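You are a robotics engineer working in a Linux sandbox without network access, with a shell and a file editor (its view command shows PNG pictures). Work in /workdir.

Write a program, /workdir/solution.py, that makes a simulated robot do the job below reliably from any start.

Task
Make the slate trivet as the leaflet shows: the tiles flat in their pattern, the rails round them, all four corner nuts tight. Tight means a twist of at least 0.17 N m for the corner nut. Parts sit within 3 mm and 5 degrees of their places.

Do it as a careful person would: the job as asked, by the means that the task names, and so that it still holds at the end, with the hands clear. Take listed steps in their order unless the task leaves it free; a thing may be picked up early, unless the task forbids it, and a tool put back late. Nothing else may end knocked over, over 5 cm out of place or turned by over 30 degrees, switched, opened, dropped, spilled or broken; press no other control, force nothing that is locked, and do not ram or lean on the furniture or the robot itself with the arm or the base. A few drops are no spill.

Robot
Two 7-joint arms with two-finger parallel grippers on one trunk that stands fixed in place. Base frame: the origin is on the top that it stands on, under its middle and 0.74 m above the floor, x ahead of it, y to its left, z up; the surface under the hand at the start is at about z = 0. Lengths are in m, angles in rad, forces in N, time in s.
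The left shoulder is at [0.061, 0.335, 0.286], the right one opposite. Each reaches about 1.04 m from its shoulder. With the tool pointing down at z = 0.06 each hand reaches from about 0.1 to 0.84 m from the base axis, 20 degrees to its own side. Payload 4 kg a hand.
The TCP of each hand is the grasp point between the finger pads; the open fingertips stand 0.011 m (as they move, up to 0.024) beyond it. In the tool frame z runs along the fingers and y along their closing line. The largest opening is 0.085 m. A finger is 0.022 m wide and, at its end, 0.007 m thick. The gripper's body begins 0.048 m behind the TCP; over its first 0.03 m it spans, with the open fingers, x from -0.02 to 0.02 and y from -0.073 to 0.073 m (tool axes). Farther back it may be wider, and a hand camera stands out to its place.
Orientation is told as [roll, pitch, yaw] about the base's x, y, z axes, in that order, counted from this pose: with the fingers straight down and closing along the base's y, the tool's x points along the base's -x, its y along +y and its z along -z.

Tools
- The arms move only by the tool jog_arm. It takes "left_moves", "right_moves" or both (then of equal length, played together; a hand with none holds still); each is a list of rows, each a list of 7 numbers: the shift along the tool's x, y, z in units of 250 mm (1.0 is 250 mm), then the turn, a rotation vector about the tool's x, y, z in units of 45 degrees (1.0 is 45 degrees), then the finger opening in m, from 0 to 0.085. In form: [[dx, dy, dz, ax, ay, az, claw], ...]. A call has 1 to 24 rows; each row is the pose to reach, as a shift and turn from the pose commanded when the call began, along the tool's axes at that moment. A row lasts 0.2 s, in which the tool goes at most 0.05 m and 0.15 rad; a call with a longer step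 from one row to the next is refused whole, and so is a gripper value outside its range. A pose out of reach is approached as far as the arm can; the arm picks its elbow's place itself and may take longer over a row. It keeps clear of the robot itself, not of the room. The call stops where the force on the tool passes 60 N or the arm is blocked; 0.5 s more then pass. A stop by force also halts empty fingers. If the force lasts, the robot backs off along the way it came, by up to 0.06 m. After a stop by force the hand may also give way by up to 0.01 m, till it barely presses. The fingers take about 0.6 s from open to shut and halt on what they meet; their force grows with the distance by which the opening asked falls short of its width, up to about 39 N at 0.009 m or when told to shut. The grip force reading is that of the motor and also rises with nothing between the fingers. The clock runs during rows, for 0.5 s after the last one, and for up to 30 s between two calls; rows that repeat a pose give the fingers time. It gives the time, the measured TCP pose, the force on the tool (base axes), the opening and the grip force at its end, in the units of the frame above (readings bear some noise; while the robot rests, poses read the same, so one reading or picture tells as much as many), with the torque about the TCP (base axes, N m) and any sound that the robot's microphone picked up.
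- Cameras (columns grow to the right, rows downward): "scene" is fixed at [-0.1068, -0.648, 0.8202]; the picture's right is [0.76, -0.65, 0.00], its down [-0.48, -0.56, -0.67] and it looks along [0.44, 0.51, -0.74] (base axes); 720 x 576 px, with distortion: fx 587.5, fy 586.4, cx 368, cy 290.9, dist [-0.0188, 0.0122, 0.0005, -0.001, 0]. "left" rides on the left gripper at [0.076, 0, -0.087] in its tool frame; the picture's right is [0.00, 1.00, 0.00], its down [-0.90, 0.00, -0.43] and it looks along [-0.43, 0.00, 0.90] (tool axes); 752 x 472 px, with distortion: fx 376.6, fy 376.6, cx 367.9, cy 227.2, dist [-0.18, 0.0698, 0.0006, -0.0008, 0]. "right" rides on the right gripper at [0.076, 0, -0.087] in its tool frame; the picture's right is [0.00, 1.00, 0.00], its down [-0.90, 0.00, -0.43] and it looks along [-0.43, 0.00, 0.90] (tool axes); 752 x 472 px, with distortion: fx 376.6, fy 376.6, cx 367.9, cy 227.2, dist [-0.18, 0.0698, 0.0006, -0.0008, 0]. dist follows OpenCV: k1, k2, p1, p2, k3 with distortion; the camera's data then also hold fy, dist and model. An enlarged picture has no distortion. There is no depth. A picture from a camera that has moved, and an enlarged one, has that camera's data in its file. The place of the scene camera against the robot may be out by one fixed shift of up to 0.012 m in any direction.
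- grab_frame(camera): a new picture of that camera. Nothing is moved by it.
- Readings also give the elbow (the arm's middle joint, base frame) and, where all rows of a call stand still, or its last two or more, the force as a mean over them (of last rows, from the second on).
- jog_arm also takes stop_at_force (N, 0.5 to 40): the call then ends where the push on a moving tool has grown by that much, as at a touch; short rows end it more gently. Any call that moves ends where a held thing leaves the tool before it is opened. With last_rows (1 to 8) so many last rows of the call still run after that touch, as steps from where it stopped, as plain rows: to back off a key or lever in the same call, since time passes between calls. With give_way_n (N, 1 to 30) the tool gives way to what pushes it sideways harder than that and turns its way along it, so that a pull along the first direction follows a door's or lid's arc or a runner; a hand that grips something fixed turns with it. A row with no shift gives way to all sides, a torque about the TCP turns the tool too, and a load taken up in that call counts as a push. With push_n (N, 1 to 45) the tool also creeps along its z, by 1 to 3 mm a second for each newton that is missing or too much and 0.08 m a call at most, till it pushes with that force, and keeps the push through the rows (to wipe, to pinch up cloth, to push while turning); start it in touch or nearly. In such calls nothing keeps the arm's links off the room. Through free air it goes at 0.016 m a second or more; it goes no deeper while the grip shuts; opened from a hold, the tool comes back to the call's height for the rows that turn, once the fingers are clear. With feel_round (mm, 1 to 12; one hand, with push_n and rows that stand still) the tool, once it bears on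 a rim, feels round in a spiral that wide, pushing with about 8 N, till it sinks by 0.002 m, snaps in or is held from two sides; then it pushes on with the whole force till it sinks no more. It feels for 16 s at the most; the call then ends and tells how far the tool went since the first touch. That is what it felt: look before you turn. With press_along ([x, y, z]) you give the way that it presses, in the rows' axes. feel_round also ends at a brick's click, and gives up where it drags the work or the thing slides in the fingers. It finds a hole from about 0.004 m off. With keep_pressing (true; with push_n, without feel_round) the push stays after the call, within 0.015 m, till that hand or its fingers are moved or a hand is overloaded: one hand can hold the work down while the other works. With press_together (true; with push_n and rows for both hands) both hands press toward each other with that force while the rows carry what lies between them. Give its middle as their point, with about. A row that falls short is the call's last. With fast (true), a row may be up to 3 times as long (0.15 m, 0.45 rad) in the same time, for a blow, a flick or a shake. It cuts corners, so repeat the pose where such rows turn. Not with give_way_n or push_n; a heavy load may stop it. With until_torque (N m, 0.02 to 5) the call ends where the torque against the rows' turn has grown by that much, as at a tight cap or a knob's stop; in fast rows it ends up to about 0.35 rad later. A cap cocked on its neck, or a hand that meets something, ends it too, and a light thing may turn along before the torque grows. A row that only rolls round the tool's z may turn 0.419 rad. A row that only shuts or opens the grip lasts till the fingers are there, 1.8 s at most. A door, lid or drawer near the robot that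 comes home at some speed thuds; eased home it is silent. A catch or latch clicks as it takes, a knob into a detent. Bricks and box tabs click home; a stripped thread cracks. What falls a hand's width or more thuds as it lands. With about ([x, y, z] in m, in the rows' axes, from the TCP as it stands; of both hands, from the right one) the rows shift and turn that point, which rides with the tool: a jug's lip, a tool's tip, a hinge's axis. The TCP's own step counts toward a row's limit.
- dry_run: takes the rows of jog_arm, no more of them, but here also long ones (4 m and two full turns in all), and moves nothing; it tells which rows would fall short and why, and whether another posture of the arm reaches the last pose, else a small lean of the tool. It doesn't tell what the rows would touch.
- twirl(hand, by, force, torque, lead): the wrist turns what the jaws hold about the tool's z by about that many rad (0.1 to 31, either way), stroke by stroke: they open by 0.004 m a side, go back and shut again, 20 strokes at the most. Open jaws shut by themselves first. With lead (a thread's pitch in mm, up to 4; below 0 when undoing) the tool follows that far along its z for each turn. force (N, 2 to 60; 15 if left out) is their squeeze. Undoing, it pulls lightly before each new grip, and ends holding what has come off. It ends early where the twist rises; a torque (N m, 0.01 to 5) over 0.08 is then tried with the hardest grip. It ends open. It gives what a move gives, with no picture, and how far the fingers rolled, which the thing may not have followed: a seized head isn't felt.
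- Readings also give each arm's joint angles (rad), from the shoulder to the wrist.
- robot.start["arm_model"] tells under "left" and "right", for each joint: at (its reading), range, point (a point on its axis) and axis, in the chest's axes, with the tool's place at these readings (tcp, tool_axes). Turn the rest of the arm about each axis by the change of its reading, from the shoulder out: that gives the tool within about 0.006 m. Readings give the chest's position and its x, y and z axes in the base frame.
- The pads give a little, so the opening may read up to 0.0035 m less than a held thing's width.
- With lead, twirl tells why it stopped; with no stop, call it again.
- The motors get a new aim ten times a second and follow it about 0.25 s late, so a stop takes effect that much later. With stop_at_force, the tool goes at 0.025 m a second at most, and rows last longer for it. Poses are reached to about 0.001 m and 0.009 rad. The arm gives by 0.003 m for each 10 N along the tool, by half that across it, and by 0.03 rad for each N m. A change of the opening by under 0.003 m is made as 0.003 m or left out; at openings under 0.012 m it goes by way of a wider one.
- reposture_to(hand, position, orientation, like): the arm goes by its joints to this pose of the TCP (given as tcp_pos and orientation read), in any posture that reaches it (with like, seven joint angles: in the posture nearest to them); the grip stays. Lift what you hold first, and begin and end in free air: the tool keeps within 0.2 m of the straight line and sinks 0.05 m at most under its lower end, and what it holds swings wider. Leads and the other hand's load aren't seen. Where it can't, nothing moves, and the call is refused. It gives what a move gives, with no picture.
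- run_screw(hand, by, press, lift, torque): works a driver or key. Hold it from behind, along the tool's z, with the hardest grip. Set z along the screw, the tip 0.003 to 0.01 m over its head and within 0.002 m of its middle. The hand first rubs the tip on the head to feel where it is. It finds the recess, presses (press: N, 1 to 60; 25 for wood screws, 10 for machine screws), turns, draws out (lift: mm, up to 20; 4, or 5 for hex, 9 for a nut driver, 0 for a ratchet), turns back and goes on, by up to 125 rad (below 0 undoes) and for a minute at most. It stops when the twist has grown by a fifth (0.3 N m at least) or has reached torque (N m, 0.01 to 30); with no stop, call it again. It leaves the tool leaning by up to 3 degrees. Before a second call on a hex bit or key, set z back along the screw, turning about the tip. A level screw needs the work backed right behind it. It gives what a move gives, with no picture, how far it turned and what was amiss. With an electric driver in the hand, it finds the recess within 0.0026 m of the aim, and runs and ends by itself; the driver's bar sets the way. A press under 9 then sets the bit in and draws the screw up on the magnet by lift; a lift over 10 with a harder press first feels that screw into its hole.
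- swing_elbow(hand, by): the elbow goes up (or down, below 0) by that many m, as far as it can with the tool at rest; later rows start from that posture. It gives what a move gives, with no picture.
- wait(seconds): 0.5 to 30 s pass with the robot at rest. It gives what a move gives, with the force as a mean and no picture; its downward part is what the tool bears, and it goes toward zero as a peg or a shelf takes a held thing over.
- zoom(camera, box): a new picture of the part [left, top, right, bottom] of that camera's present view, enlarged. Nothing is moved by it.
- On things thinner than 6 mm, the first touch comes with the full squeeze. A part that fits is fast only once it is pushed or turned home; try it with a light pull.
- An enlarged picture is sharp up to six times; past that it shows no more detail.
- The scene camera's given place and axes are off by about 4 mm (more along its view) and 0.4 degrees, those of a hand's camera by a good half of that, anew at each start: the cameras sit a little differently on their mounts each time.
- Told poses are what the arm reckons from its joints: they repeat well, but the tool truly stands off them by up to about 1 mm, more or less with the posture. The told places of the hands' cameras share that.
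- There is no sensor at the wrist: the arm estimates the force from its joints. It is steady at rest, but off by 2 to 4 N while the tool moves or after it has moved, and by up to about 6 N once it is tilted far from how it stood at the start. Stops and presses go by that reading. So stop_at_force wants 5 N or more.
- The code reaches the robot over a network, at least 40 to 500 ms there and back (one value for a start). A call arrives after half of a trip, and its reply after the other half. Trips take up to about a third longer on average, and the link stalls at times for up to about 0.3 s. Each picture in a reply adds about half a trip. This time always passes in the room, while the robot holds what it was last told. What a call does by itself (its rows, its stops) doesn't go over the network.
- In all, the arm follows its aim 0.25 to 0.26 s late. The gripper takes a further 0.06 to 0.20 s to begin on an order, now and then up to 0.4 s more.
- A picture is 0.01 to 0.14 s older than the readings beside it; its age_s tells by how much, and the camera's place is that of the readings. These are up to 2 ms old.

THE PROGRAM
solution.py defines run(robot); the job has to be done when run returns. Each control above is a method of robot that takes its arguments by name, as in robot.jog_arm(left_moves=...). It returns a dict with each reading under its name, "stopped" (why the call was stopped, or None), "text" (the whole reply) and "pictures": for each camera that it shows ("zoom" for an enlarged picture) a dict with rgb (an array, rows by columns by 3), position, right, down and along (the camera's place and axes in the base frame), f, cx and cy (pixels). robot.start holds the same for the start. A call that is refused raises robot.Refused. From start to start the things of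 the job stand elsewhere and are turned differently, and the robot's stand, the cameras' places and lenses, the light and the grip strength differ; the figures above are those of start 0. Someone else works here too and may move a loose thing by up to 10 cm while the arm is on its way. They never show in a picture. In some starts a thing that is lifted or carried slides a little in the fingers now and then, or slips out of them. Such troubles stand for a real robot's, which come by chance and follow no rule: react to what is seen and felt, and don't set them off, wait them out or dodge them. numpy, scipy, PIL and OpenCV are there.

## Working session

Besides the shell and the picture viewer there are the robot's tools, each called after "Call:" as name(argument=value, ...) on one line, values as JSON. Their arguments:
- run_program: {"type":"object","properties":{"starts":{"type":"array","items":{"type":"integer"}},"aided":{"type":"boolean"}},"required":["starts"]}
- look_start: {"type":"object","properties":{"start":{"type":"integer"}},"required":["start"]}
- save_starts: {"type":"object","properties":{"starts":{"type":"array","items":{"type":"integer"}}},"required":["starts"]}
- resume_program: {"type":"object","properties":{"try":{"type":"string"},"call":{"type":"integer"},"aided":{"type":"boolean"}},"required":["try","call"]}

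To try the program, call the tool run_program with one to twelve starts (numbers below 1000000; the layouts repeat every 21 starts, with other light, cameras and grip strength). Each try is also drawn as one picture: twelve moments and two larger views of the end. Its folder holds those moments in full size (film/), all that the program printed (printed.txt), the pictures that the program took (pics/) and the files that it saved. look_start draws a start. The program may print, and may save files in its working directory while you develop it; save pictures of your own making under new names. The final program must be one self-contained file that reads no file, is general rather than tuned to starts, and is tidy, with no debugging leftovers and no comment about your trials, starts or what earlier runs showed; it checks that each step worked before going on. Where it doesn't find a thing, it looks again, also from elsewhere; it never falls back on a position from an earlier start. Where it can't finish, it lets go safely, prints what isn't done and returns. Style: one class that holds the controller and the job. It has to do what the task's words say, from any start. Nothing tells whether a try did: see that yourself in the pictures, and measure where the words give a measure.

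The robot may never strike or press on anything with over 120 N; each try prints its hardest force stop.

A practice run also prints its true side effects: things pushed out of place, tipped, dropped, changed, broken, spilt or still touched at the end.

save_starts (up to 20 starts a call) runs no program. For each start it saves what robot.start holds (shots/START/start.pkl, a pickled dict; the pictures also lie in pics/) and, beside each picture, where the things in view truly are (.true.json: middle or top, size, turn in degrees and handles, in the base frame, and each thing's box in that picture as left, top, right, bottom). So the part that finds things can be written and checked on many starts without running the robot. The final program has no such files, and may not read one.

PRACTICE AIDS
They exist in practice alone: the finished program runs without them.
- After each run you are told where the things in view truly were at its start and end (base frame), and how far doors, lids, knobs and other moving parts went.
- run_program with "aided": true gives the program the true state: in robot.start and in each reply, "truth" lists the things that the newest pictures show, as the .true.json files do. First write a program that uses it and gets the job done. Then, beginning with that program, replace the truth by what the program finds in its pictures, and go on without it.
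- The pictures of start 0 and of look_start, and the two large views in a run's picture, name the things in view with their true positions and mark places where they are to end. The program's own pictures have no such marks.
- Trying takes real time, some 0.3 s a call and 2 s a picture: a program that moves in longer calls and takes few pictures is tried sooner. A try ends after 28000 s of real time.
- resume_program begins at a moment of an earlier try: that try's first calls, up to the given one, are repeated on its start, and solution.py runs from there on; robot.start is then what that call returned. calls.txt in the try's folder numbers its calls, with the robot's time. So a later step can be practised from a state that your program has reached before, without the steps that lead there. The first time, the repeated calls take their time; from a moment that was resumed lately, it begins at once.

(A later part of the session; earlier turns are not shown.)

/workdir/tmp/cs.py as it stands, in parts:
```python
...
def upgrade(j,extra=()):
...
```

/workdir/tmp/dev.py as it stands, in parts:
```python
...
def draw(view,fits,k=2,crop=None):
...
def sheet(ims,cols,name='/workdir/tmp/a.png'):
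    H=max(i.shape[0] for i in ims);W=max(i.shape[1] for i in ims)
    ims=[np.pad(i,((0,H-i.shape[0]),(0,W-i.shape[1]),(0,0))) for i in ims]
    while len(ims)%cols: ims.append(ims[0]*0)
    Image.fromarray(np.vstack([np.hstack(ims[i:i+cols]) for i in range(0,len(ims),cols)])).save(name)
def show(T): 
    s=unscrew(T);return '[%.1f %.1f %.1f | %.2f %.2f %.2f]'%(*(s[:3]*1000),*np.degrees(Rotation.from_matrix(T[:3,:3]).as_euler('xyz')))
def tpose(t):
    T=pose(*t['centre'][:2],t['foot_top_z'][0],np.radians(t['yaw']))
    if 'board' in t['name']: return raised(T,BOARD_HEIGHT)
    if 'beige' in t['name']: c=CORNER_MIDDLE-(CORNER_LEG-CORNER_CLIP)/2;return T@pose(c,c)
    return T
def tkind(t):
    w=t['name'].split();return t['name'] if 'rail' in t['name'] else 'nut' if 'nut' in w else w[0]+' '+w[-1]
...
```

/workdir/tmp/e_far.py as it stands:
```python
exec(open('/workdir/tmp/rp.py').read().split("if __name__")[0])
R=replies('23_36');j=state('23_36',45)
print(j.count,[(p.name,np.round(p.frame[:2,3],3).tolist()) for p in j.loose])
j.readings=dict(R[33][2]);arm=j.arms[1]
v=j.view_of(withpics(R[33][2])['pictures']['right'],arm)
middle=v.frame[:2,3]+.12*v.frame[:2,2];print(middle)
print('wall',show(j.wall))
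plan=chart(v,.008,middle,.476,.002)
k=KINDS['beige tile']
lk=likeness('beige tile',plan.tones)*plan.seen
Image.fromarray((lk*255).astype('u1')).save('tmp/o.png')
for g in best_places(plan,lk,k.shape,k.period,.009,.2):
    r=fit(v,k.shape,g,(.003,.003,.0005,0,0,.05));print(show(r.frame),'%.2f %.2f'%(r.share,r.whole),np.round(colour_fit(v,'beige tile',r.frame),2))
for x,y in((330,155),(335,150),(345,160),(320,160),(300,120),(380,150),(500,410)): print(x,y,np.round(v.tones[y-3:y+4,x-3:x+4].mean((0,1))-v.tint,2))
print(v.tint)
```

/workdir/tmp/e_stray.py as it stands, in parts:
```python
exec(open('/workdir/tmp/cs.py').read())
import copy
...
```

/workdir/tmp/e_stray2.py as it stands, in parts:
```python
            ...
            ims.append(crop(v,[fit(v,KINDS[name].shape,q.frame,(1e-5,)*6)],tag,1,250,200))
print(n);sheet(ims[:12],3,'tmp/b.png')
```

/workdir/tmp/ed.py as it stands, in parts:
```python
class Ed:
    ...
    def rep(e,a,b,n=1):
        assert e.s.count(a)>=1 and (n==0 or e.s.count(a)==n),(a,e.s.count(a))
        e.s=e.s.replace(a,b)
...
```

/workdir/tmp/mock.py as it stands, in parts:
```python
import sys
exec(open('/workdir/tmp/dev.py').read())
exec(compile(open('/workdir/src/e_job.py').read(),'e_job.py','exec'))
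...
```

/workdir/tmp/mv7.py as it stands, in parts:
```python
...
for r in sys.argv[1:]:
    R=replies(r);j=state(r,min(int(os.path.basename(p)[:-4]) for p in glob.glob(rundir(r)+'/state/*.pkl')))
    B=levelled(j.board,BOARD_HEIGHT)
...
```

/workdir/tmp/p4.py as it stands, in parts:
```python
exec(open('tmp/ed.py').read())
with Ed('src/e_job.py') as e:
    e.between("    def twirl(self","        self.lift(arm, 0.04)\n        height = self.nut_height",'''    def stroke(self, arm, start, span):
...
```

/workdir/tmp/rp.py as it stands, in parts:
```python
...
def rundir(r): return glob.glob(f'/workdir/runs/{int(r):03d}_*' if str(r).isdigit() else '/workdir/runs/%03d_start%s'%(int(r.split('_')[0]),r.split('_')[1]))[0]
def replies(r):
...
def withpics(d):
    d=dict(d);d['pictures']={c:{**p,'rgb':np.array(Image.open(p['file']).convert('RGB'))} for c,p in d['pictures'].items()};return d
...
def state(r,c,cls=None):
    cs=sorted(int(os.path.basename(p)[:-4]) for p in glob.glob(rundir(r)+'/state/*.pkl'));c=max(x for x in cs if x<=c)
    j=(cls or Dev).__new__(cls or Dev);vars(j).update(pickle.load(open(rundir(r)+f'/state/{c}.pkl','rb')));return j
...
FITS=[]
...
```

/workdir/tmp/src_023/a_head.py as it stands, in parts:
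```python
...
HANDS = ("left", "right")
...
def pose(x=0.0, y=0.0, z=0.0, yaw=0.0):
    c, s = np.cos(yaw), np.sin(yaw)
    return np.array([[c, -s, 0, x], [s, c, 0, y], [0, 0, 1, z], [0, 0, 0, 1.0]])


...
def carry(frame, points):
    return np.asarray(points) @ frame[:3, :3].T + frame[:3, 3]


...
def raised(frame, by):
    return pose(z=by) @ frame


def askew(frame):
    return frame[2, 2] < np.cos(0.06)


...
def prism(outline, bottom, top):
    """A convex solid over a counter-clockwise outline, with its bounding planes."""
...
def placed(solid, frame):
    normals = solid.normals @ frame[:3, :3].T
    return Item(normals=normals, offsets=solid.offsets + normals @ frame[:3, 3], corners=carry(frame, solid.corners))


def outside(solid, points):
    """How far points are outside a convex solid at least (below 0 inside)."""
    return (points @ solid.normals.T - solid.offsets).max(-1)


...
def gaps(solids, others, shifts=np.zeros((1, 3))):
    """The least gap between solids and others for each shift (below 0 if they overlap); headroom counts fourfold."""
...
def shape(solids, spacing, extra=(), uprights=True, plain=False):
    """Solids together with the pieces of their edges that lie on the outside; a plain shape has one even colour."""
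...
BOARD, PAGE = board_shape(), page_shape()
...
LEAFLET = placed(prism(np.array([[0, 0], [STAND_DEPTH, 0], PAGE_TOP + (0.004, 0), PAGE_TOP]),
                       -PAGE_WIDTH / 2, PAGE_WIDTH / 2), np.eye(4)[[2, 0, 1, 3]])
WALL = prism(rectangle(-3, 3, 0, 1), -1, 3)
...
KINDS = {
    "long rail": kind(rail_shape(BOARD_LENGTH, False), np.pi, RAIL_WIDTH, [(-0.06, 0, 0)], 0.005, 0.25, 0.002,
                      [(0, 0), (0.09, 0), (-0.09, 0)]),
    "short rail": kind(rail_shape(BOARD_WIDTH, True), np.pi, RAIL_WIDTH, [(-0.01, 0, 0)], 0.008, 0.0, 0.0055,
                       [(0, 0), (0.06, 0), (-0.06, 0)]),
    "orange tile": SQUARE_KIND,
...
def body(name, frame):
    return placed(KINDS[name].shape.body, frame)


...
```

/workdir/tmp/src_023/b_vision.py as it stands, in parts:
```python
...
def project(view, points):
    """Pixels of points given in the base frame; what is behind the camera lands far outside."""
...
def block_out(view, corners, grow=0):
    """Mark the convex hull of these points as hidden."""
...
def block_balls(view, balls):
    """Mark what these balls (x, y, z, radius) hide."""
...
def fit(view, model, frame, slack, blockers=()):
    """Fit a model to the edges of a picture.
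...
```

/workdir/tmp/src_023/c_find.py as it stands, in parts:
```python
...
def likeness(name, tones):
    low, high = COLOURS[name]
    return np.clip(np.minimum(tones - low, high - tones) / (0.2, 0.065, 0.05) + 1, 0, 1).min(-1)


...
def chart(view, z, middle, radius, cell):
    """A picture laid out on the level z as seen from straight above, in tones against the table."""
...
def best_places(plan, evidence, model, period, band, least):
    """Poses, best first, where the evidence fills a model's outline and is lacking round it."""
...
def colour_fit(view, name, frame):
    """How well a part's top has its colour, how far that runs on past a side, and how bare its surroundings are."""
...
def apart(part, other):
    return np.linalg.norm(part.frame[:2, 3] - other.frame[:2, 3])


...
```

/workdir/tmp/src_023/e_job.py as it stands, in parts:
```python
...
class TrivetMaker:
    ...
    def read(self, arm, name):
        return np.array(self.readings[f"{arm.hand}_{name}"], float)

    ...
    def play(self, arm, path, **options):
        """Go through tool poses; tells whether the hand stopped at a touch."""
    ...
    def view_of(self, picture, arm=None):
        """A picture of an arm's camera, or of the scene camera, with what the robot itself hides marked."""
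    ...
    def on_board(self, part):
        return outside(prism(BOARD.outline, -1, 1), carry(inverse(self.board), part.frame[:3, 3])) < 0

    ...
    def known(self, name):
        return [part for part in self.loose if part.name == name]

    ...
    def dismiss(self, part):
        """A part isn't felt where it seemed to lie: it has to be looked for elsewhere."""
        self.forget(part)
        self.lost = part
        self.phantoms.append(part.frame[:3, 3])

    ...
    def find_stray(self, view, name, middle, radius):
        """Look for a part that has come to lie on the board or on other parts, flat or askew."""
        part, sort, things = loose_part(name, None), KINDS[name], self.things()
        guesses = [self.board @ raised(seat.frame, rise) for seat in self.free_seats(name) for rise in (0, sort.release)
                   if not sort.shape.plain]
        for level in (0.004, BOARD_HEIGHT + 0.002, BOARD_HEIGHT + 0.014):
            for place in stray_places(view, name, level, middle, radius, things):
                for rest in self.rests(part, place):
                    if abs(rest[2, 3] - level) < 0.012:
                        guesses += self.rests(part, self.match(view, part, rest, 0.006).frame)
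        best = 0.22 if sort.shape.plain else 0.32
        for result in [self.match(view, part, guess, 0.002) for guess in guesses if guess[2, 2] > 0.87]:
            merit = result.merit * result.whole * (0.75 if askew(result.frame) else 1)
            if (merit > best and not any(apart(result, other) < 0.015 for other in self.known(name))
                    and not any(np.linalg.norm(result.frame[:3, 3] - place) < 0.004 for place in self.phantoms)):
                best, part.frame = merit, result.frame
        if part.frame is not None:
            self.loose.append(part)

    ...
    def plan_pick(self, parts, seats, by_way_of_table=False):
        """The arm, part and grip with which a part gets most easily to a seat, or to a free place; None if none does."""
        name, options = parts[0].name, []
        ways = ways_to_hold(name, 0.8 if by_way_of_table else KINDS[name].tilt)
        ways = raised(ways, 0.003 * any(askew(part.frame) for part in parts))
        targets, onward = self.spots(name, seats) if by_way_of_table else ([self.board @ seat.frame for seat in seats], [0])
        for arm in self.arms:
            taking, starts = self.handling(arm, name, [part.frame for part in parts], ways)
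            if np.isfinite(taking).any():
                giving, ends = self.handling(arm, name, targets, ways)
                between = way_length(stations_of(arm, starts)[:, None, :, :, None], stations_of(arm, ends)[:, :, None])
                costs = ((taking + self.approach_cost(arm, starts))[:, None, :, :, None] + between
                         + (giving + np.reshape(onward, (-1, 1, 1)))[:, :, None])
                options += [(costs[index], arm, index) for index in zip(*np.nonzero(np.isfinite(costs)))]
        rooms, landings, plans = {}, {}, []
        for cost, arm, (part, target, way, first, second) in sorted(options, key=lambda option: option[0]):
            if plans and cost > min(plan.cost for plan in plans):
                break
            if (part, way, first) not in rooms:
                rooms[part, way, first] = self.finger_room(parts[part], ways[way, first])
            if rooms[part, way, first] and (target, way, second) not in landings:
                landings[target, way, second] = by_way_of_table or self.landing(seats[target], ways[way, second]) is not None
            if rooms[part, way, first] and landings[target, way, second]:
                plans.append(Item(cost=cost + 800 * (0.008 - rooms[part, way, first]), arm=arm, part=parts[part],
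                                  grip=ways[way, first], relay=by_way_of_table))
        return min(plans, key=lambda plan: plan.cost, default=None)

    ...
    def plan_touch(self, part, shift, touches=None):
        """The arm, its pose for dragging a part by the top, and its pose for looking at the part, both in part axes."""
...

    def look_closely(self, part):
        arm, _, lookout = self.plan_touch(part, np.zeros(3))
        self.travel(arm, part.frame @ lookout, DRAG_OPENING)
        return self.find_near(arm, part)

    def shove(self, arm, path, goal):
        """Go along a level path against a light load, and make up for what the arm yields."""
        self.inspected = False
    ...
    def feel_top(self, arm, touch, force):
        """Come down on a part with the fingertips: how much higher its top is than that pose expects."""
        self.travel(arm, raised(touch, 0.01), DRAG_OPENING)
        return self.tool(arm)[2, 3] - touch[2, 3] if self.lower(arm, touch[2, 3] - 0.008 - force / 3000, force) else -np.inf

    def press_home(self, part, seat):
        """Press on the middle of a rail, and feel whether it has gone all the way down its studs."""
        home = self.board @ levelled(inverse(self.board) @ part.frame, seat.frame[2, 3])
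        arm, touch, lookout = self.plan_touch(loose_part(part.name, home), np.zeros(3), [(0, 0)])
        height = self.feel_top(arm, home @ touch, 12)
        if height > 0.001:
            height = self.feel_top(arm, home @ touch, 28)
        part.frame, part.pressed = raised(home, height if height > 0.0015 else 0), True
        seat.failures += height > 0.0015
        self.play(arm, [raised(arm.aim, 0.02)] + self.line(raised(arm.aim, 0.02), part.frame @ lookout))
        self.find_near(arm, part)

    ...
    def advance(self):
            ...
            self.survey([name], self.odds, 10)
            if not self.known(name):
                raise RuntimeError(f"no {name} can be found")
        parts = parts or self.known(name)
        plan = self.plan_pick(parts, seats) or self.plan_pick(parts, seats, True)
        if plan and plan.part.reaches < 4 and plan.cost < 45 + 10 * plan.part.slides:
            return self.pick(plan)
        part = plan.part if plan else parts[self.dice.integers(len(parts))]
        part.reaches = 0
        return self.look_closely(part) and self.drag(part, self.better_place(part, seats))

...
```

```bash
cd /workdir && cat tmp/dev.py | head -60; cat src/b_vision.py
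```

```text
import sys,pickle,json,time,glob,os
from PIL import Image
SRC=os.environ.get('SRC','/workdir/src')
for f in sorted(glob.glob(SRC+'/[a-d]_*.py')): exec(compile(open(f).read(),f,'exec'))
np.set_printoptions(precision=4,suppress=True,linewidth=200)
_mv=make_view
def make_view(p):
    v=_mv(p);v.rgb=np.asarray(p['rgb'],np.float32);return v
def ld(run,n): return pickle.load(open(f'/workdir/runs/{run}/{n}.pkl','rb'))
def tool_of(d,h):
    T=np.eye(4);T[:3,:3]=Rotation.from_euler('xyz',d[h+'_orientation']).as_matrix();T=T@TOOL_DOWN;T[:3,3]=d[h+'_tcp_pos'];return T
MOUNT0=np.eye(4);MOUNT0[:3,:3]=Rotation.from_matrix(np.array([[0,1,0],[-.9026,0,-.4305],[-.4305,0,.9026]]).T).as_matrix();MOUNT0[:3,3]=[.076,0,-.087]
def hview(p,mount=MOUNT0,h=None):
    h=h or p.get('hand','left');T=tool_of(p['state'],h);v=make_view(p,T@mount);block_fingers(v,T,p['state'][h+'_opening']);v.tool=T;return v
def draw(view,fits,k=2,crop=None):
    im=view.rgb.copy();im[view.blocked>0]=im[view.blocked>0]*.7+[0,0,70]
    im=cv2.resize(im.clip(0,255).astype(np.uint8),None,fx=k,fy=k,interpolation=cv2.INTER_CUBIC)
    for r in fits:
        if not hasattr(r,'edges'): continue
        for e,g,o in zip(r.edges,r.good,r.outline):
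            a,b=(project(view,carry(r.frame,[e[:3]-e[3:6]*e[6]*.6,e[:3]+e[3:6]*e[6]*.6]))+.5)*k-.5
            cv2.line(im,tuple((a*16).round().astype(int)),tuple((b*16).round().astype(int)),((0,255,0) if o else (0,200,255)) if g else (255,0,0),1,cv2.LINE_AA,4)
    if crop is not None: im=im[crop[1]*k:crop[3]*k,crop[0]*k:crop[2]*k]
    return im
def sheet(ims,cols,name='/workdir/tmp/a.png'):
    H=max(i.shape[0] for i in ims);W=max(i.shape[1] for i in ims)
    ims=[np.pad(i,((0,H-i.shape[0]),(0,W-i.shape[1]),(0,0))) for i in ims]
    while len(ims)%cols: ims.append(ims[0]*0)
    Image.fromarray(np.vstack([np.hstack(ims[i:i+cols]) for i in range(0,len(ims),cols)])).save(name)
def show(T): 
    s=unscrew(T);return '[%.1f %.1f %.1f | %.2f %.2f %.2f]'%(*(s[:3]*1000),*np.degrees(Rotation.from_matrix(T[:3,:3]).as_euler('xyz')))
def tpose(t):
    T=pose(*t['centre'][:2],t['foot_top_z'][0],np.radians(t['yaw']))
    if 'board' in t['name']: return raised(T,BOARD_HEIGHT)
    if 'beige' in t['name']: c=CORNER_MIDDLE-(CORNER_LEG-CORNER_CLIP)/2;return T@pose(c,c)
    return T
def tkind(t):
    w=t['name'].split();return t['name'] if 'rail' in t['name'] else 'nut' if 'nut' in w else w[0]+' '+w[-1]
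def start(s): return pickle.load(open(f'/workdir/shots/{s}/start.pkl','rb'))
def truth(s):
    out={}
    for c in ('scene','left','right'):
        j=json.load(open(f'/workdir/shots/{s}/pics/000_{c}.true.json'));j=j if isinstance(j,list) else j['things']
        for t in j: out[(t['name'],*t['centre'])]=t
    return list(out.values())
# ---------------------------------------------------------------- pictures

# Tones are the logs of brightness, of red over blue and of red over green.
TONE_MIX = np.array([[1 / 3, 1, 1], [1 / 3, 0, -1], [1 / 3, -1, 0]], np.float32)
STEP = 0.5


def make_camera(picture):
    """The camera of a picture, with a mask for what is hidden from it."""
    frame = pose(*picture["position"])
    frame[:3, :3] = Rotation.from_matrix(np.transpose([picture["right"], picture["down"], picture["along"]])).as_matrix()
    return Item(frame=frame, blocked=np.zeros(np.shape(picture["rgb"])[:2], np.uint8),
                focal=np.array([picture["f"], picture.get("fy", picture["f"])], float),
                centre=np.array([picture["cx"], picture["cy"]], float),
                dist=np.array(picture.get("dist", np.zeros(5)), float))


def make_view(picture):
    """A picture with its camera."""
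    rgb = np.asarray(picture["rgb"], np.float32) + 12
    return Item(**vars(make_camera(picture)), light=rgb ** 1.8, tones=np.log(rgb) @ TONE_MIX)


def project(view, points):
    """Pixels of points given in the base frame; what is behind the camera lands far outside."""
    local = (points - view.frame[:3, 3]) @ view.frame[:3, :3]
    depth = np.maximum(local[..., 2], 1e-3)
    x, y = np.clip(local[..., 0] / depth, -4, 4), np.clip(local[..., 1] / depth, -4, 4)
    k1, k2, p1, p2, k3 = view.dist
    rr = x * x + y * y
    held = np.minimum(rr, 2.2)
    radial = 1 + held * (k1 + held * (k2 + held * k3))
    bent = np.stack([x * radial + 2 * p1 * x * y + p2 * (rr + 2 * x * x),
                     y * radial + p1 * (rr + 2 * y * y) + 2 * p2 * x * y], -1)
    return np.where(local[..., 2:] > 1e-3, bent * view.focal + view.centre, -1e4)


def in_sight(view, pixels, border=4):
    height, width = view.blocked.shape
    x, y = pixels[..., 0], pixels[..., 1]
    inside = (x >= border) & (x < width - border) & (y >= border) & (y < height - border)
    return inside & (view.blocked[np.clip(y, 0, height - 1).astype(int), np.clip(x, 0, width - 1).astype(int)] == 0)


def sample(image, pixels):
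    grid = pixels.reshape(pixels.shape[0], -1, 2).astype(np.float32)
    values = cv2.remap(image, grid, None, cv2.INTER_LINEAR, borderMode=cv2.BORDER_REPLICATE)
    return values.reshape(*pixels.shape[:-1], *image.shape[2:])


def block_out(view, corners, grow=0):
    """Mark the convex hull of these points as hidden."""
    ahead = (corners - view.frame[:3, 3]) @ view.frame[:3, 2] > 0.01
    if ahead.sum() >= 3:
        hull = cv2.convexHull(project(view, corners[ahead]).round().astype(np.int32))
        cv2.fillConvexPoly(view.blocked, hull, 1)
        if grow:
            cv2.polylines(view.blocked, [hull], True, 1, 2 * grow)


def block_fingers(view, tool, opening):
    grow = int(round(view.focal[0] / 110))
    for solid in finger_solids(tool, opening):
        block_out(view, solid.corners, grow)
    side, tip = opening / 2, tip_length(opening)
    inner = [(0.014, side + 0.002, tip - 0.04), (0.014, side + 0.014, tip - 0.04), (0.019, 0.006, -0.075), (0.019, 0.025, -0.075)]
    outer = [(0.014, side + 0.01, tip - 0.047), (0.014, side + 0.031, tip - 0.046), (0.014, 0.025, -0.075), (0.014, 0.066, -0.075)]
    palm = [(0.0375, y, z) for y in (0, 0.015) for z in (-0.0646, -0.075)]
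    for link, sign in itertools.product((inner, outer, palm), (1, -1)):
        block_out(view, carry(tool, [(face * x, sign * y, z) for x, y, z in link for face in (1, -1)]), grow)


def block_balls(view, balls):
    """Mark what these balls (x, y, z, radius) hide."""
    for *centre, radius in balls:
        away = centre - view.frame[:3, 3]
        if np.linalg.norm(away) > 1.2 * radius:
            across = unit(np.cross(away, view.frame[:3, 1]))
            ring = circle(0, 0, radius / np.sqrt(1 - radius ** 2 / (away @ away)), 12)
            block_out(view, centre + ring @ np.array([across, unit(np.cross(away, across))]))


def visible_edges(view, model, frame, blockers):
    """The pieces of a model's edges that the camera sees, which of them form its outline, and what share of it."""
    eye, edges = carry(inverse(frame), view.frame[:3, 3]), model.edges
    sight = unit(eye - edges[:, :3])
    first, second = (sight * edges[:, 7:10]).sum(1), (sight * edges[:, 10:13]).sum(1)
    outline = ((first > 0) != (second > 0)) | ((edges[:, 13] != EDGE) & (first > 0.12))
    keep = np.abs((sight * edges[:, 3:6]).sum(1)) < 0.9
    for solid in model.solids:
        keep &= ~hides(solid, edges[:, :3], eye, -2 * BEVEL)
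    facing = max(1, (keep & outline).sum())
    # Beside a neighbour a top edge is all that shows of the outline; a taller neighbour's shadow may lie over it.
    for solid in blockers:
        beside, above = (outside(solid, carry(frame, edges[:, :3] + 0.004 * edges[:, 10:13] + rise * UP)) < 0
                         for rise in (-0.002, 0.002))
        outline |= beside & (edges[:, 9] > 0.99) & (first > 0.12)
        keep &= ~(beside & above)
    keep &= outline | (np.minimum(first, second) > 0.12)
    for sign in (-1, 1):
        ends = carry(frame, edges[:, :3] + sign * edges[:, 3:6] * edges[:, 6:7])
        keep &= in_sight(view, project(view, ends))
        for solid in blockers:
            keep &= ~hides(solid, ends + 0.0015 * UP, view.frame[:3, 3], 0.0004)
    return edges[keep], outline[keep], min(1.0, (keep & outline).sum() / facing)


def edge_pixels(view, edges, frame):
    """Nine pixels along each piece of edge, and its normal in the picture, which points away from the model's middle."""
    spread = np.linspace(-1, 1, 9)[None, :, None]
    pixels = project(view, carry(frame, edges[:, None, :3] + spread * (edges[:, 3:6] * edges[:, 6:7])[:, None]))
    normals = unit(pixels[:, -1] - pixels[:, 0])[:, ::-1] * (-1, 1)
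    inward = ((pixels[:, 4] - project(view, frame[:3, 3])) * normals).sum(1, keepdims=True) < 0
    return pixels, np.where(inward, -normals, normals)


def edge_responses(view, edges, pixels, normals, reach):
    """The contrast found across each piece of edge at each offset."""
    pad, count = 8, int(np.ceil(reach / STEP))
    offsets = np.arange(-count - pad, count + pad + 1) * STEP
    spots = pixels[:, None] + offsets[None, :, None, None] * normals[:, None, None]
    profile = sample(view.light, spots).mean(2)
    level = ndimage.uniform_filter1d(ndimage.maximum_filter1d(profile, 2 * pad + 1, axis=1), 3, axis=1)
    slopes = ndimage.gaussian_filter1d(profile, 1.5, axis=1, order=1) / level
    steps = 4 * np.linalg.norm(slopes @ TONE_MIX * (1, 1.6, 2.2), axis=2)
    lines = 14 * (ndimage.gaussian_filter1d(profile, 2.0, axis=1, order=2) / level).mean(2)
    response = np.where(edges[:, 13:] == LINE, np.maximum(lines, 0), steps) * in_sight(view, spots[:, :, 4], 1)
    return offsets[pad:-pad], response[:, pad:-pad]


def belonging(view, model, frame, edges, normals, offsets):
    """How far an edge at each offset counts for a plain model: the colour of its top has to run right up to it.

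    That tells its own edges from those of shadows and of neighbours.
    """
    inward = edges * np.r_[0.65, 0.65, 0, np.ones(11)] + np.eye(14)[2] * model.top
    own = sample(view.tones, edge_pixels(view, inward, frame)[0]).mean(1, keepdims=True)
    behind = np.r_[offsets[0] + STEP * np.arange(-16, 0), offsets] - 2
    spots = edge_pixels(view, edges, frame)[0][:, None] + behind[None, :, None, None] * normals[:, None, None]
    unlike = (((sample(view.tones, spots).mean(2) - own) / (0.2, 0.12, 0.08)) ** 2).sum(2)
    alike = np.exp(-0.5 * ndimage.maximum_filter1d(unlike, 17, axis=1)[:, 8:-8])
    return (0.25 + 0.75 * alike) * np.where(edges[:, 9:10] > 0.99, 1.0, 0.6)


def best_match(jacobian, strengths, offsets, slack, finest):
    """The change of pose that lays most edge pieces on found edges, by a search from coarse to fine."""
    dice, index = np.random.default_rng(0), np.arange(len(jacobian))
    changes = np.vstack([np.zeros(6), dice.normal(size=(1500, 6)) * slack])
    width = max(finest, offsets[-1] / 6)
    while True:
        span = int(np.ceil(1.5 * width / STEP))
        dome = -0.4 * (np.arange(-span, span + 1) * STEP / width) ** 2
        near = ndimage.grey_dilation(strengths, structure=dome[None], mode="constant").clip(0)
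        near[:, [0, -1]] = 0
        bins = np.clip((changes @ jacobian.T - offsets[0]) / STEP + 0.5, 0, len(offsets) - 1).astype(int)
        score = near[index, bins].sum(1) - 0.15 * ((changes / slack) ** 2).sum(1)
        changes = changes[np.argsort(-score)[:50]]
        if width <= finest:
            return changes[0]
        scaled = jacobian * slack / (0.6 * width)
        spread = np.linalg.cholesky(np.linalg.inv(scaled.T @ scaled / len(scaled) + 4 * np.eye(6)))
        changes = np.vstack([changes, changes.repeat(30, 0) + dice.normal(size=(1500, 6)) @ spread.T * slack])
        width = max(finest, 0.6 * width)


def fit(view, model, frame, slack, blockers=()):
    """Fit a model to the edges of a picture.

    slack gives, for each shift and turn in the model's own axes, how far the guess may be out.
    The result holds the pose, the share of the outline that was found, and how strongly the edges support it.
    """
    slack, start = np.maximum(np.array(slack, float), 1e-7), frame
    finest = max(0.7, 0.00025 * view.focal[0] / np.linalg.norm(frame[:3, 3] - view.frame[:3, 3]))
    for stage, leeway in enumerate((slack, slack / 4, slack * 0)):
        edges, outline, whole = visible_edges(view, model, frame, blockers)
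        if outline.sum() < 4:
            return Item(frame=start, share=0.0, support=0.0, whole=0.0, seen=0)
        pixels, normals = edge_pixels(view, edges, frame)
        nudges = [project(view, carry(frame @ screw(1e-5 * axis), edges[:, :3])) for axis in np.eye(6)]
        jacobian = np.stack([((nudged - pixels[:, 4]) * normals).sum(1) / 1e-5 for nudged in nudges], 1)
        reach = min(70, 2.2 * np.linalg.norm(jacobian * leeway, axis=1).max() + 3 * finest)
        offsets, response = edge_responses(view, edges, pixels, normals, reach)
        peaks = np.where(response >= ndimage.maximum_filter1d(response, 3), response, 0)
        worth = belonging(view, model, frame, edges, normals, offsets) if model.plain else np.where(outline, 1.0, 0.4)[:, None]
        strengths = worth * peaks ** 2 / (peaks ** 2 + 0.1 ** 2)
        if stage < 2:
            frame = frame @ screw(best_match(jacobian, strengths, offsets, leeway, finest))
    drift, change, index = unscrew(inverse(start) @ frame), np.zeros(6), np.arange(len(edges))
    for _ in range(6):
        nearness = np.exp(-0.5 * ((offsets - (jacobian @ change)[:, None]) / finest) ** 2)
        best = np.clip((strengths * nearness).argmax(1), 1, len(offsets) - 2)
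        before, peak, after = (response[index, best + k] for k in (-1, 0, 1))
        found = offsets[best] + STEP * np.clip(0.5 * (before - after) / np.minimum(before - 2 * peak + after, -1e-6), -1, 1)
        miss = (found - jacobian @ change) / finest
        weight = strengths[index, best] / (1 + miss ** 2) ** 2 / finest ** 2
        normal = jacobian.T @ (weight[:, None] * jacobian) + np.diag(1 / slack ** 2)
        change = np.linalg.solve(normal, jacobian.T @ (weight * found) - drift / slack ** 2)
    good = (np.abs(miss) < 1.6) & (peaks[index, best] > 0.06)
    # A long part matches along its sides wherever it slides, so the least supported direction caps the share.
    across = unit(jacobian[:, :2])
    weakest = eigvalsh(*(across[pieces].T @ across[pieces] + 1.5 * np.eye(2) for pieces in (good & outline, outline)))[0]
    return Item(frame=frame @ screw(change), share=min(good[outline].mean(), weakest + 0.3), whole=whole, edges=edges,
                support=weight.sum() * finest ** 2 / outline.sum(), seen=int(outline.sum()), good=good, outline=outline,
                normals=normals, pixels=pixels[:, 4] + normals * found[:, None])


def misses(view, result, frame):
    """By how many millimetres the edges found in a fit miss the model, were it at this pose."""
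    points = carry(frame, result.edges[result.good, :3])
    across = ((project(view, points) - result.pixels[result.good]) * result.normals[result.good]).sum(1)
    return 1000 * across * np.linalg.norm(points - view.frame[:3, 3], axis=1) / view.focal[0]
```

```bash
cd /workdir && cat >> tmp/e_far.py <<'E'
g=best_places(plan,lk,k.shape,k.period,.009,.2)[0];print(show(g))
rs=[]
for sl in ((.003,.003,.0005,0,0,.05),(.007,.007,.0005,0,0,.15),(.003,.003,.002,0,0,.1)):
    r=fit(v,k.shape,g,sl);r2=fit(v,k.shape,r.frame,(.003,.003,.0005,0,0,.05));rs.append(r2);print(show(r2.frame),'%.2f %.2f'%(r2.share,r2.whole),np.round(colour_fit(v,'beige tile',r2.frame),2))
sheet([draw(v,[r],4,(270,90,400,200)) for r in rs],3)
E
python tmp/e_far.py | tail -4
```

```text
[939.2 -5.7 0.0 | 0.00 0.00 7.83]
[936.2 -6.6 -0.1 | 0.00 0.00 7.86] 0.57 1.00 [1.  0.4 1. ]
[936.2 -6.6 -0.0 | 0.00 -0.00 7.86] 0.57 1.00 [1.   0.41 1.  ]
[936.3 -6.4 -0.7 | 0.00 -0.00 7.87] 0.57 1.00 [1.   0.43 1.  ]
```

View /workdir/tmp/a.png

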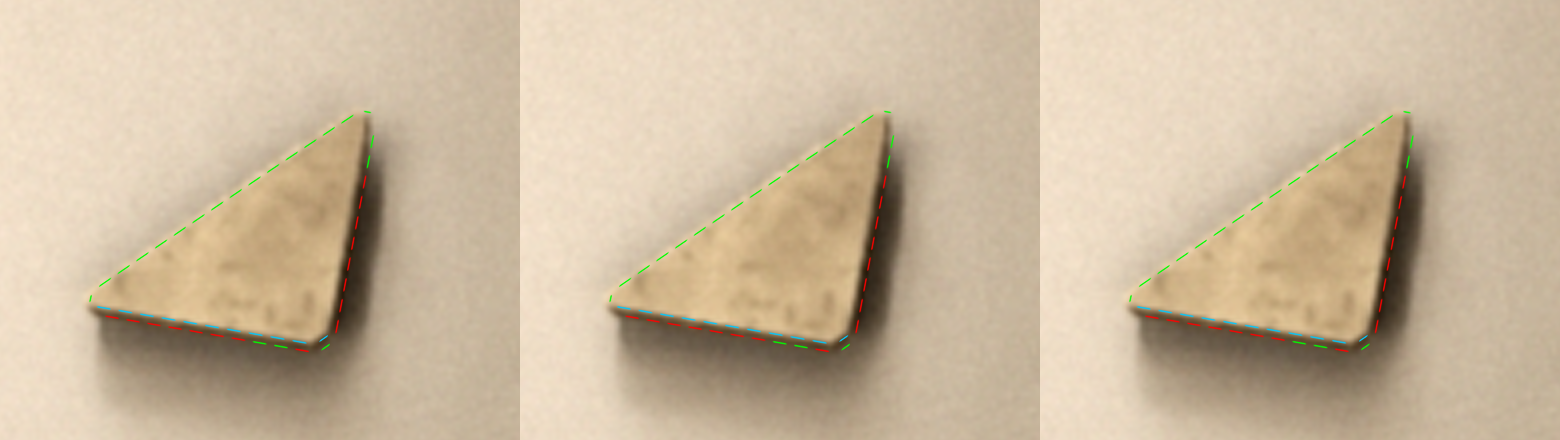

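```bash
cd /workdir && ls -d runs/02* runs/01[5-9]*; for d in runs/02*; do echo $d $(ls $d | tr '\n' ' '); done; cat tmp/cs.py; cat tmp/tr.py; cat tmp/devrun.py
```

```text
runs/015_start1
runs/016_start1
runs/017_start1
runs/018_start1
runs/019_start1
runs/020_start3
runs/020_start6
runs/021_start0
runs/021_start11
runs/021_start13
runs/021_start15
runs/021_start18
runs/021_start2
runs/021_start20
runs/021_start4
runs/021_start5
runs/021_start7
runs/021_start8
runs/021_start9
runs/022_start0
runs/022_start20
runs/022_start5
runs/023_start23
runs/023_start28
runs/023_start30
runs/023_start36
runs/020_start3 calls.txt film film.png pics printed.txt replies.pkl solution.py state
runs/020_start6 calls.txt film film.png pics printed.txt replies.pkl solution.py state
runs/021_start0 calls.txt film film.png pics printed.txt replies.pkl solution.py state
runs/021_start11 calls.txt film film.png pics printed.txt replies.pkl solution.py state
runs/021_start13 calls.txt film film.png pics printed.txt replies.pkl solution.py state
runs/021_start15 calls.txt film film.png pics printed.txt replies.pkl solution.py state
runs/021_start18 calls.txt film film.png pics printed.txt replies.pkl solution.py state
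runs/021_start2 calls.txt film film.png pics printed.txt replies.pkl solution.py state
runs/021_start20 calls.txt film film.png pics printed.txt replies.pkl solution.py state
runs/021_start4 calls.txt film film.png pics printed.txt replies.pkl solution.py state
runs/021_start5 calls.txt film film.png pics printed.txt replies.pkl solution.py state
runs/021_start7 calls.txt film film.png pics printed.txt replies.pkl solution.py state
runs/021_start8 calls.txt film film.png pics printed.txt replies.pkl solution.py state
runs/021_start9 calls.txt film film.png pics printed.txt replies.pkl solution.py state
runs/022_start0 calls.txt film film.png pics printed.txt solution.py up.pkl
runs/022_start20 calls.txt film film.png pics printed.txt solution.py up.pkl
runs/022_start5 calls.txt film film.png pics printed.txt solution.py up.pkl
runs/023_start23 calls.txt film film.png pics printed.txt replies.pkl solution.py state
runs/023_start28 calls.txt film film.png pics printed.txt replies.pkl solution.py state
runs/023_start30 calls.txt film film.png pics printed.txt replies.pkl solution.py state
runs/023_start36 calls.txt film film.png pics printed.txt replies.pkl solution.py state
# helpers for stored cases
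exec(open('/workdir/tmp/rp.py').read().split("if __name__")[0])
RS={}
def cases(kind,runs=None):
    for f in sorted(glob.glob('/workdir/tmp/cases/*.pkl')):
        if runs and os.path.basename(f)[:-4] not in runs: continue
        for b in pickle.load(open(f,'rb')):
            d=pickle.loads(b)
            if d['kind']==kind: yield d
def upgrade(j,extra=()):
    for a in j.arms:
        if not hasattr(a,'offsets'):
            a.offsets=np.zeros((6,2));a.camera=Item(frame=np.eye(4));a.pairs=[]
    j.shoulders=np.array([a.shoulder for a in j.arms])
    if not hasattr(j,'furniture'): j.furniture=furniture(j.leaflet,j.wall,j.shoulders)
    vars(j).setdefault('phantoms',[])
    for s in j.seats: vars(s).setdefault('failures',0)
    for p in [*j.loose,*extra]: vars(p).setdefault('pressed',False)
    return j
def setup(d):
    if d['run'] not in RS: RS.clear();RS[d['run']]=replies(d['run'])
    j=Dev.__new__(Dev);vars(j).update(d['state']);arm=j.arms[HANDS.index(d['hand'])]
    upgrade(j,[d['part']] if 'part' in d else [])
    r=withpics(RS[d['run']][d['call']][2]);FITS.clear()
    return j,arm,j.view_of(r['pictures'][d['hand']],arm)
def crop(v,res,text,k=2,w=190,h=140):
    p=project(v,res[0].frame[:3,3]).astype(int);keep=v.rgb;v.rgb=255*(v.rgb/255)**.6
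    x0,y0=np.clip(p[0]-w,0,752-2*w),np.clip(p[1]-h,0,472-2*h)
    im=np.ascontiguousarray(draw(v,res,k,(x0,y0,x0+2*w,y0+2*h)));v.rgb=keep;cv2.putText(im,text,(4,20),0,.6,(255,255,0),2);return im
# tr.py RUN name a b : truth of things matching name, in the true board's axes
exec(open('/workdir/tmp/rp.py').read().split("if __name__")[0])
R=replies(sys.argv[1]);last=None;B=None
for c in sorted(R):
    T=R[c][2].get('truth') or []
    T=T if isinstance(T,list) else T['things']
    for t in T:
        if 'board' in t['name']: B=tpose(t)
    if int(sys.argv[3])<=c<=int(sys.argv[4]) and R[c][0] in('grab_frame','jog_arm'):
        s=' ; '.join(f"{t['name'][:9]} {show(inverse(B)@tpose(t))} top {t['foot_top_z'][1]}" for t in T if sys.argv[2] in t['name'])
        if s!=last: print(c,s);last=s
import pickle, os, json, time, traceback


class Dev(TrivetMaker):
    count = 0
    log = None

    def call(self, control, **arguments):
        self.count += 1
        reply = super().call(control, **arguments)
        slim = {k: v for k, v in reply.items() if k != "pictures"}
        slim["pictures"] = {c: {k: v for k, v in p.items() if k != "rgb"} for c, p in reply.get("pictures", {}).items()}
        with open("replies.pkl", "ab") as f:
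            pickle.dump((self.count, control, arguments, slim), f)
        return reply

    def say(self, text):
        super().say(f"[{self.count}] {text}")

    def checkpoint(self):
        state = {k: v for k, v in vars(self).items() if k != "robot"}
        state["readings"] = {k: v for k, v in self.readings.items() if k not in ("pictures", "truth")}
        os.makedirs("state", exist_ok=True)
        pickle.dump(state, open(f"state/{self.count}.pkl", "wb"))

    def advance(self):
        self.checkpoint()
        return super().advance()


def run(robot):
    if "arm_model" in robot.start and robot.start["clock"] < 0.01:
        return Dev(robot).work()
    job = Dev.__new__(Dev)
    vars(job).update(pickle.load(open(open("/workdir/tmp/resume.txt").read().strip(), "rb")))
    job.robot = robot
    job.readings.update(robot.start)
    job.find_room = job.prepare = lambda: None
    job.work()
```

```bash
cd /workdir && cat > tmp/e_cand.py <<'E'
exec(open('/workdir/tmp/cs.py').read())
out=[]
for run in sys.argv[2:]:
    R=replies(run);first=min(int(os.path.basename(p)[:-4]) for p in glob.glob(rundir(run)+'/state/*.pkl'))
    j=upgrade(state(run,first));known=[(p.name,p.frame[:2,3]) for p in j.loose]
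    for c in R:
        if c>first: break
        T=R[c][2].get('truth') or [];T=T if isinstance(T,list) else T['things']
        known+=[(tkind(t),tpose(t)[:2,3]) for t in T]
    for c in R:
        if c>first: break
        if R[c][0]!='grab_frame': continue
        h=R[c][1]['camera'];arm=j.arms[HANDS.index(h)];j.readings=dict(R[c][2])
        v=j.view_of(withpics(R[c][2])['pictures'][h],arm)
        block_balls(v,j.stand);block_out(v,placed(LEAFLET,j.leaflet).corners,2);block_out(v,carry(j.board,prism(BOARD.outline,-.012,0).corners))
        plan=chart(v,.008,v.frame[:2,3]+.12*v.frame[:2,2],.476,.002)
        for name,kind in KINDS.items():
            size=np.abs(kind.shape.outline).max()
            slack=(max(.003,.08*size),.003,.0005,0,0,min(.08,.002/size) if kind.period else 0)
            for g in best_places(plan,likeness(name,plan.tones)*plan.seen,kind.shape,kind.period,.009,.42):
                r=fit(v,kind.shape,g,slack)
                if r.whole<.85 or outside(placed(WALL,j.wall),r.frame[:3,3])<0: continue
                m,s,b=colour_fit(v,name,r.frame);top=r.edges[:,9]>.99
                lab=any(n==name and np.linalg.norm(p-r.frame[:2,3])<.015 for n,p in known)
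                other=any(n!=name and 'board' not in n and np.linalg.norm(p-r.frame[:2,3])<.03 for n,p in known)
                px=project(v,r.frame[:3,3]).astype(int);x0,y0=np.clip(px[0]-40,0,672),np.clip(px[1]-40,0,392)
                out.append(dict(run=run,c=c,name=name,lab=lab,other=other,share=r.share,whole=r.whole,support=r.support,top=r.good[top].mean(),m=m,s=s,b=b,xy=r.frame[:2,3],im=draw(v,[r],2,(x0,y0,x0+80,y0+80))))
        FITS.clear()
    print(run,len(out),flush=True)
pickle.dump(out,open(sys.argv[1],'wb'))
E
export OMP_NUM_THREADS=1 OPENBLAS_NUM_THREADS=1
(python tmp/e_cand.py tmp/cand1.pkl 20_3 20_6 21_0 21_11 21_13 21_15 21_18 21_2 21_20 &
python tmp/e_cand.py tmp/cand2.pkl 21_4 21_5 21_7 21_8 21_9 23_23 23_28 23_30 23_36; wait) 2>&1 | tail -20
```

```text
Still running in the background as job /tmp/bash_jobs.1000/0b08a8c8b055 (pid 9381).
```

```bash
cd /workdir && cat > tmp/p1.py <<'E'
exec(open('tmp/ed.py').read())
with Ed('src/e_job.py') as e:
    e.rep('''        """Press on the middle of a rail, and feel whether it has gone all the way down its studs."""''',
          '''        """Feel whether a rail has gone all the way down its studs; if not, press on its middle and rock it lengthwise."""''')
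    e.rep('''        if height > 0.001:
            height = self.feel_top(arm, home @ touch, 28)
''','''        for depth in (0.003, 0.006, 0.009):
            if height > 0.001:
                self.play(arm, [pose(*way * 0.0015 * home[:3, 0]) @ raised(arm.aim, -depth) for way in (0, 0, 1, -1, 0)])
                height = self.feel_top(arm, home @ touch, 12)
''')
    e.rep('''        ways = raised(ways, 0.003 * any(askew(part.frame) for part in parts))
''','''        if any(askew(part.frame) or (name.endswith("rail") and self.on_board(part)) for part in parts):
            ways = raised(ways, 0.003)
''')
    e.rep('''        part.reaches = 0
''','''        part.reaches, part.pressed = 0, False
''')
    e.rep('''    def look_closely(self, part):
        arm, _, lookout = self.plan_touch(part, np.zeros(3))
''','''    def look_closely(self, part):
        try:
            arm, _, lookout = self.plan_touch(part, np.zeros(3))
        except RuntimeError:
            self.dismiss(part)
            raise
''')
    e.rep('''        """A part isn't felt where it seemed to lie: it has to be looked for elsewhere."""''',
          '''        """A part can't be felt where it seemed to lie: it has to be looked for elsewhere."""''')
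    e.rep('''            if (merit > best and not any(apart(result, other) < 0.015 for other in self.known(name))
''','''            if (merit > best and gaps([body(name, result.frame)], [solid for _, solid in things])[0] < 0.01
                    and not any(apart(result, other) < 0.015 for other in self.known(name))
''')
E
python tmp/p1.py; cat tmp/ed.py; cat build.sh
```

```text
class Ed:
    def __init__(e,f): e.f='/workdir/'+f;e.s=open(e.f).read()
    def __enter__(e): return e
    def __exit__(e,t,*a):
        if t is None: open(e.f,'w').write(e.s)
    def rep(e,a,b,n=1):
        assert e.s.count(a)>=1 and (n==0 or e.s.count(a)==n),(a,e.s.count(a))
        e.s=e.s.replace(a,b)
    def between(e,a,b,new):
        i=e.s.index(a);j=e.s.index(b,i);e.s=e.s[:i]+new+e.s[j:]
#!/bin/bash
# usage: build.sh [extra dev file]
cd /workdir
python - "$@" <<'P'
import glob,sys
parts=[open(f).read().rstrip('\n') for f in sorted(glob.glob('src/[a-e]_*.py'))]+[open(f).read().rstrip('\n') for f in sys.argv[1:]]
open('solution.py','w').write('\n\n\n'.join(parts)+'\n')
P
python -c "import ast;ast.parse(open('solution.py').read())" && wc -l solution.py
```

```bash
cd /workdir && cat > tmp/e_cand2.py <<'E'
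exec(open('/workdir/tmp/dev.py').read())
C=pickle.load(open('tmp/cand1.pkl','rb'))+pickle.load(open('tmp/cand2.pkl','rb'))
print(len(C),sum(c['lab'] for c in C))
def merit(c,share): return share*c['whole']*c['m']*min(1,c['b']/.8)*(1-.5*c['s'])
def old(c): return c['share']>.65 and merit(c,c['share'])>.5
def new(c):
    sh=max(c['share'],c['top']) if KINDS[c['name']].shape.plain else c['share']
    return sh>.65 and merit(c,sh)>.5
def new2(c):
    return c['share']>.5 and merit(c,c['share'])>.42
for n in KINDS:
    S=[c for c in C if c['name']==n];T=[c for c in S if c['lab']];F=[c for c in S if not c['lab']]
    print(n,len(T),len(F),*['%s: %d/%d (free %d)'%(f.__name__,sum(map(f,T)),sum(map(f,F)),sum(f(c) for c in F if not c['other'])) for f in(old,new,new2)])
def sh(S,name):
    ims=[]
    for c in S[:60]:
        im=np.ascontiguousarray(c['im']);cv2.putText(im,'%s %s %d'%(c['name'][:7],c['run'],c['c']),(2,12),0,.42,(255,0,0),1);cv2.putText(im,'%.2f %.2f %.1f %.1f %.1f'%(c['share'],c['top'],c['m'],c['s'],c['b']),(2,155),0,.4,(255,0,0),1);ims.append(im)
    if ims: sheet(ims,10,name)
sh([c for c in C if not c['lab'] and (new(c) or old(c))],'tmp/a.png')
sh([c for c in C if c['lab'] and not new(c)][::3],'tmp/b.png')
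E
python tmp/e_cand2.py
```

```text
Traceback (most recent call last):
  File "/workdir/tmp/e_cand2.py", line 2, in <module>
    C=pickle.load(open('tmp/cand1.pkl','rb'))+pickle.load(open('tmp/cand2.pkl','rb'))
                  ~~~~^^^^^^^^^^^^^^^^^^^^^^
FileNotFoundError: [Errno 2] No such file or directory: 'tmp/cand1.pkl'
```

```bash
cd /workdir && cat /tmp/bash_jobs.1000/0b08a8c8b055/stdout /tmp/bash_jobs.1000/0b08a8c8b055/stderr; ls -la tmp/cand*
```

```text
21_4 201
20_3 197
20_6 386
21_5 402
bash: line 318:  9387 Killed                     python tmp/e_cand.py tmp/cand2.pkl 21_4 21_5 21_7 21_8 21_9 23_23 23_28 23_30 23_36
21_0 601
21_11 789
bash: line 318:  9386 Killed                     python tmp/e_cand.py tmp/cand1.pkl 20_3 20_6 21_0 21_11 21_13 21_15 21_18 21_2 21_20ls: cannot access 'tmp/cand*': No such file or directory
```

```bash
cd /workdir && sed -i 's/y0+80))))$/y0+80)).copy()))/' tmp/e_cand.py && grep -n "copy()" tmp/e_cand.py | cut -c1-60; mkdir -p tmp/cand
export OMP_NUM_THREADS=1 OPENBLAS_NUM_THREADS=1
time (for r in 20_3 20_6 21_0 21_11 21_13 21_15 21_18 21_2 21_20 21_4 21_5 21_7 21_8 21_9 23_23 23_28 23_30 23_36; do echo $r; done | xargs -P2 -I{} python tmp/e_cand.py tmp/cand/{}.pkl {})
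```

```text
27:                out.append(dict(run=run,c=c,name=name,lab
20_6 189
20_3 197
21_0 215
21_11 188
21_15 217
21_13 317
21_18 148
21_2 201
21_20 231
21_4 201
21_5 201
21_7 187
21_8 163
21_9 138
23_23 218
23_28 185
23_30 181
23_36 231
real	5m48.830s
user	11m14.757s
sys	0m3.854s
```

```bash
cd /workdir && sed -i "2s#.*#C=sum((pickle.load(open(f,'rb')) for f in sorted(glob.glob('tmp/cand/*.pkl'))),[])#" tmp/e_cand2.py && python tmp/e_cand2.py
```

```text
3608 1251
long rail 110 343 old: 92/24 (free 19) new: 92/24 (free 19) new2: 100/90 (free 54)
short rail 132 420 old: 128/30 (free 21) new: 128/30 (free 21) new2: 130/68 (free 54)
orange tile 100 203 old: 99/0 (free 0) new: 99/0 (free 0) new2: 99/0 (free 0)
green tile 133 1 old: 133/0 (free 0) new: 133/0 (free 0) new2: 133/0 (free 0)
beige tile 220 261 old: 203/0 (free 0) new: 211/0 (free 0) new2: 212/1 (free 1)
grey tile 102 47 old: 97/1 (free 0) new: 100/1 (free 0) new2: 102/2 (free 0)
black tile 98 30 old: 95/0 (free 0) new: 95/0 (free 0) new2: 95/0 (free 0)
nut 356 1052 old: 331/20 (free 20) new: 331/20 (free 20) new2: 334/31 (free 31)
```

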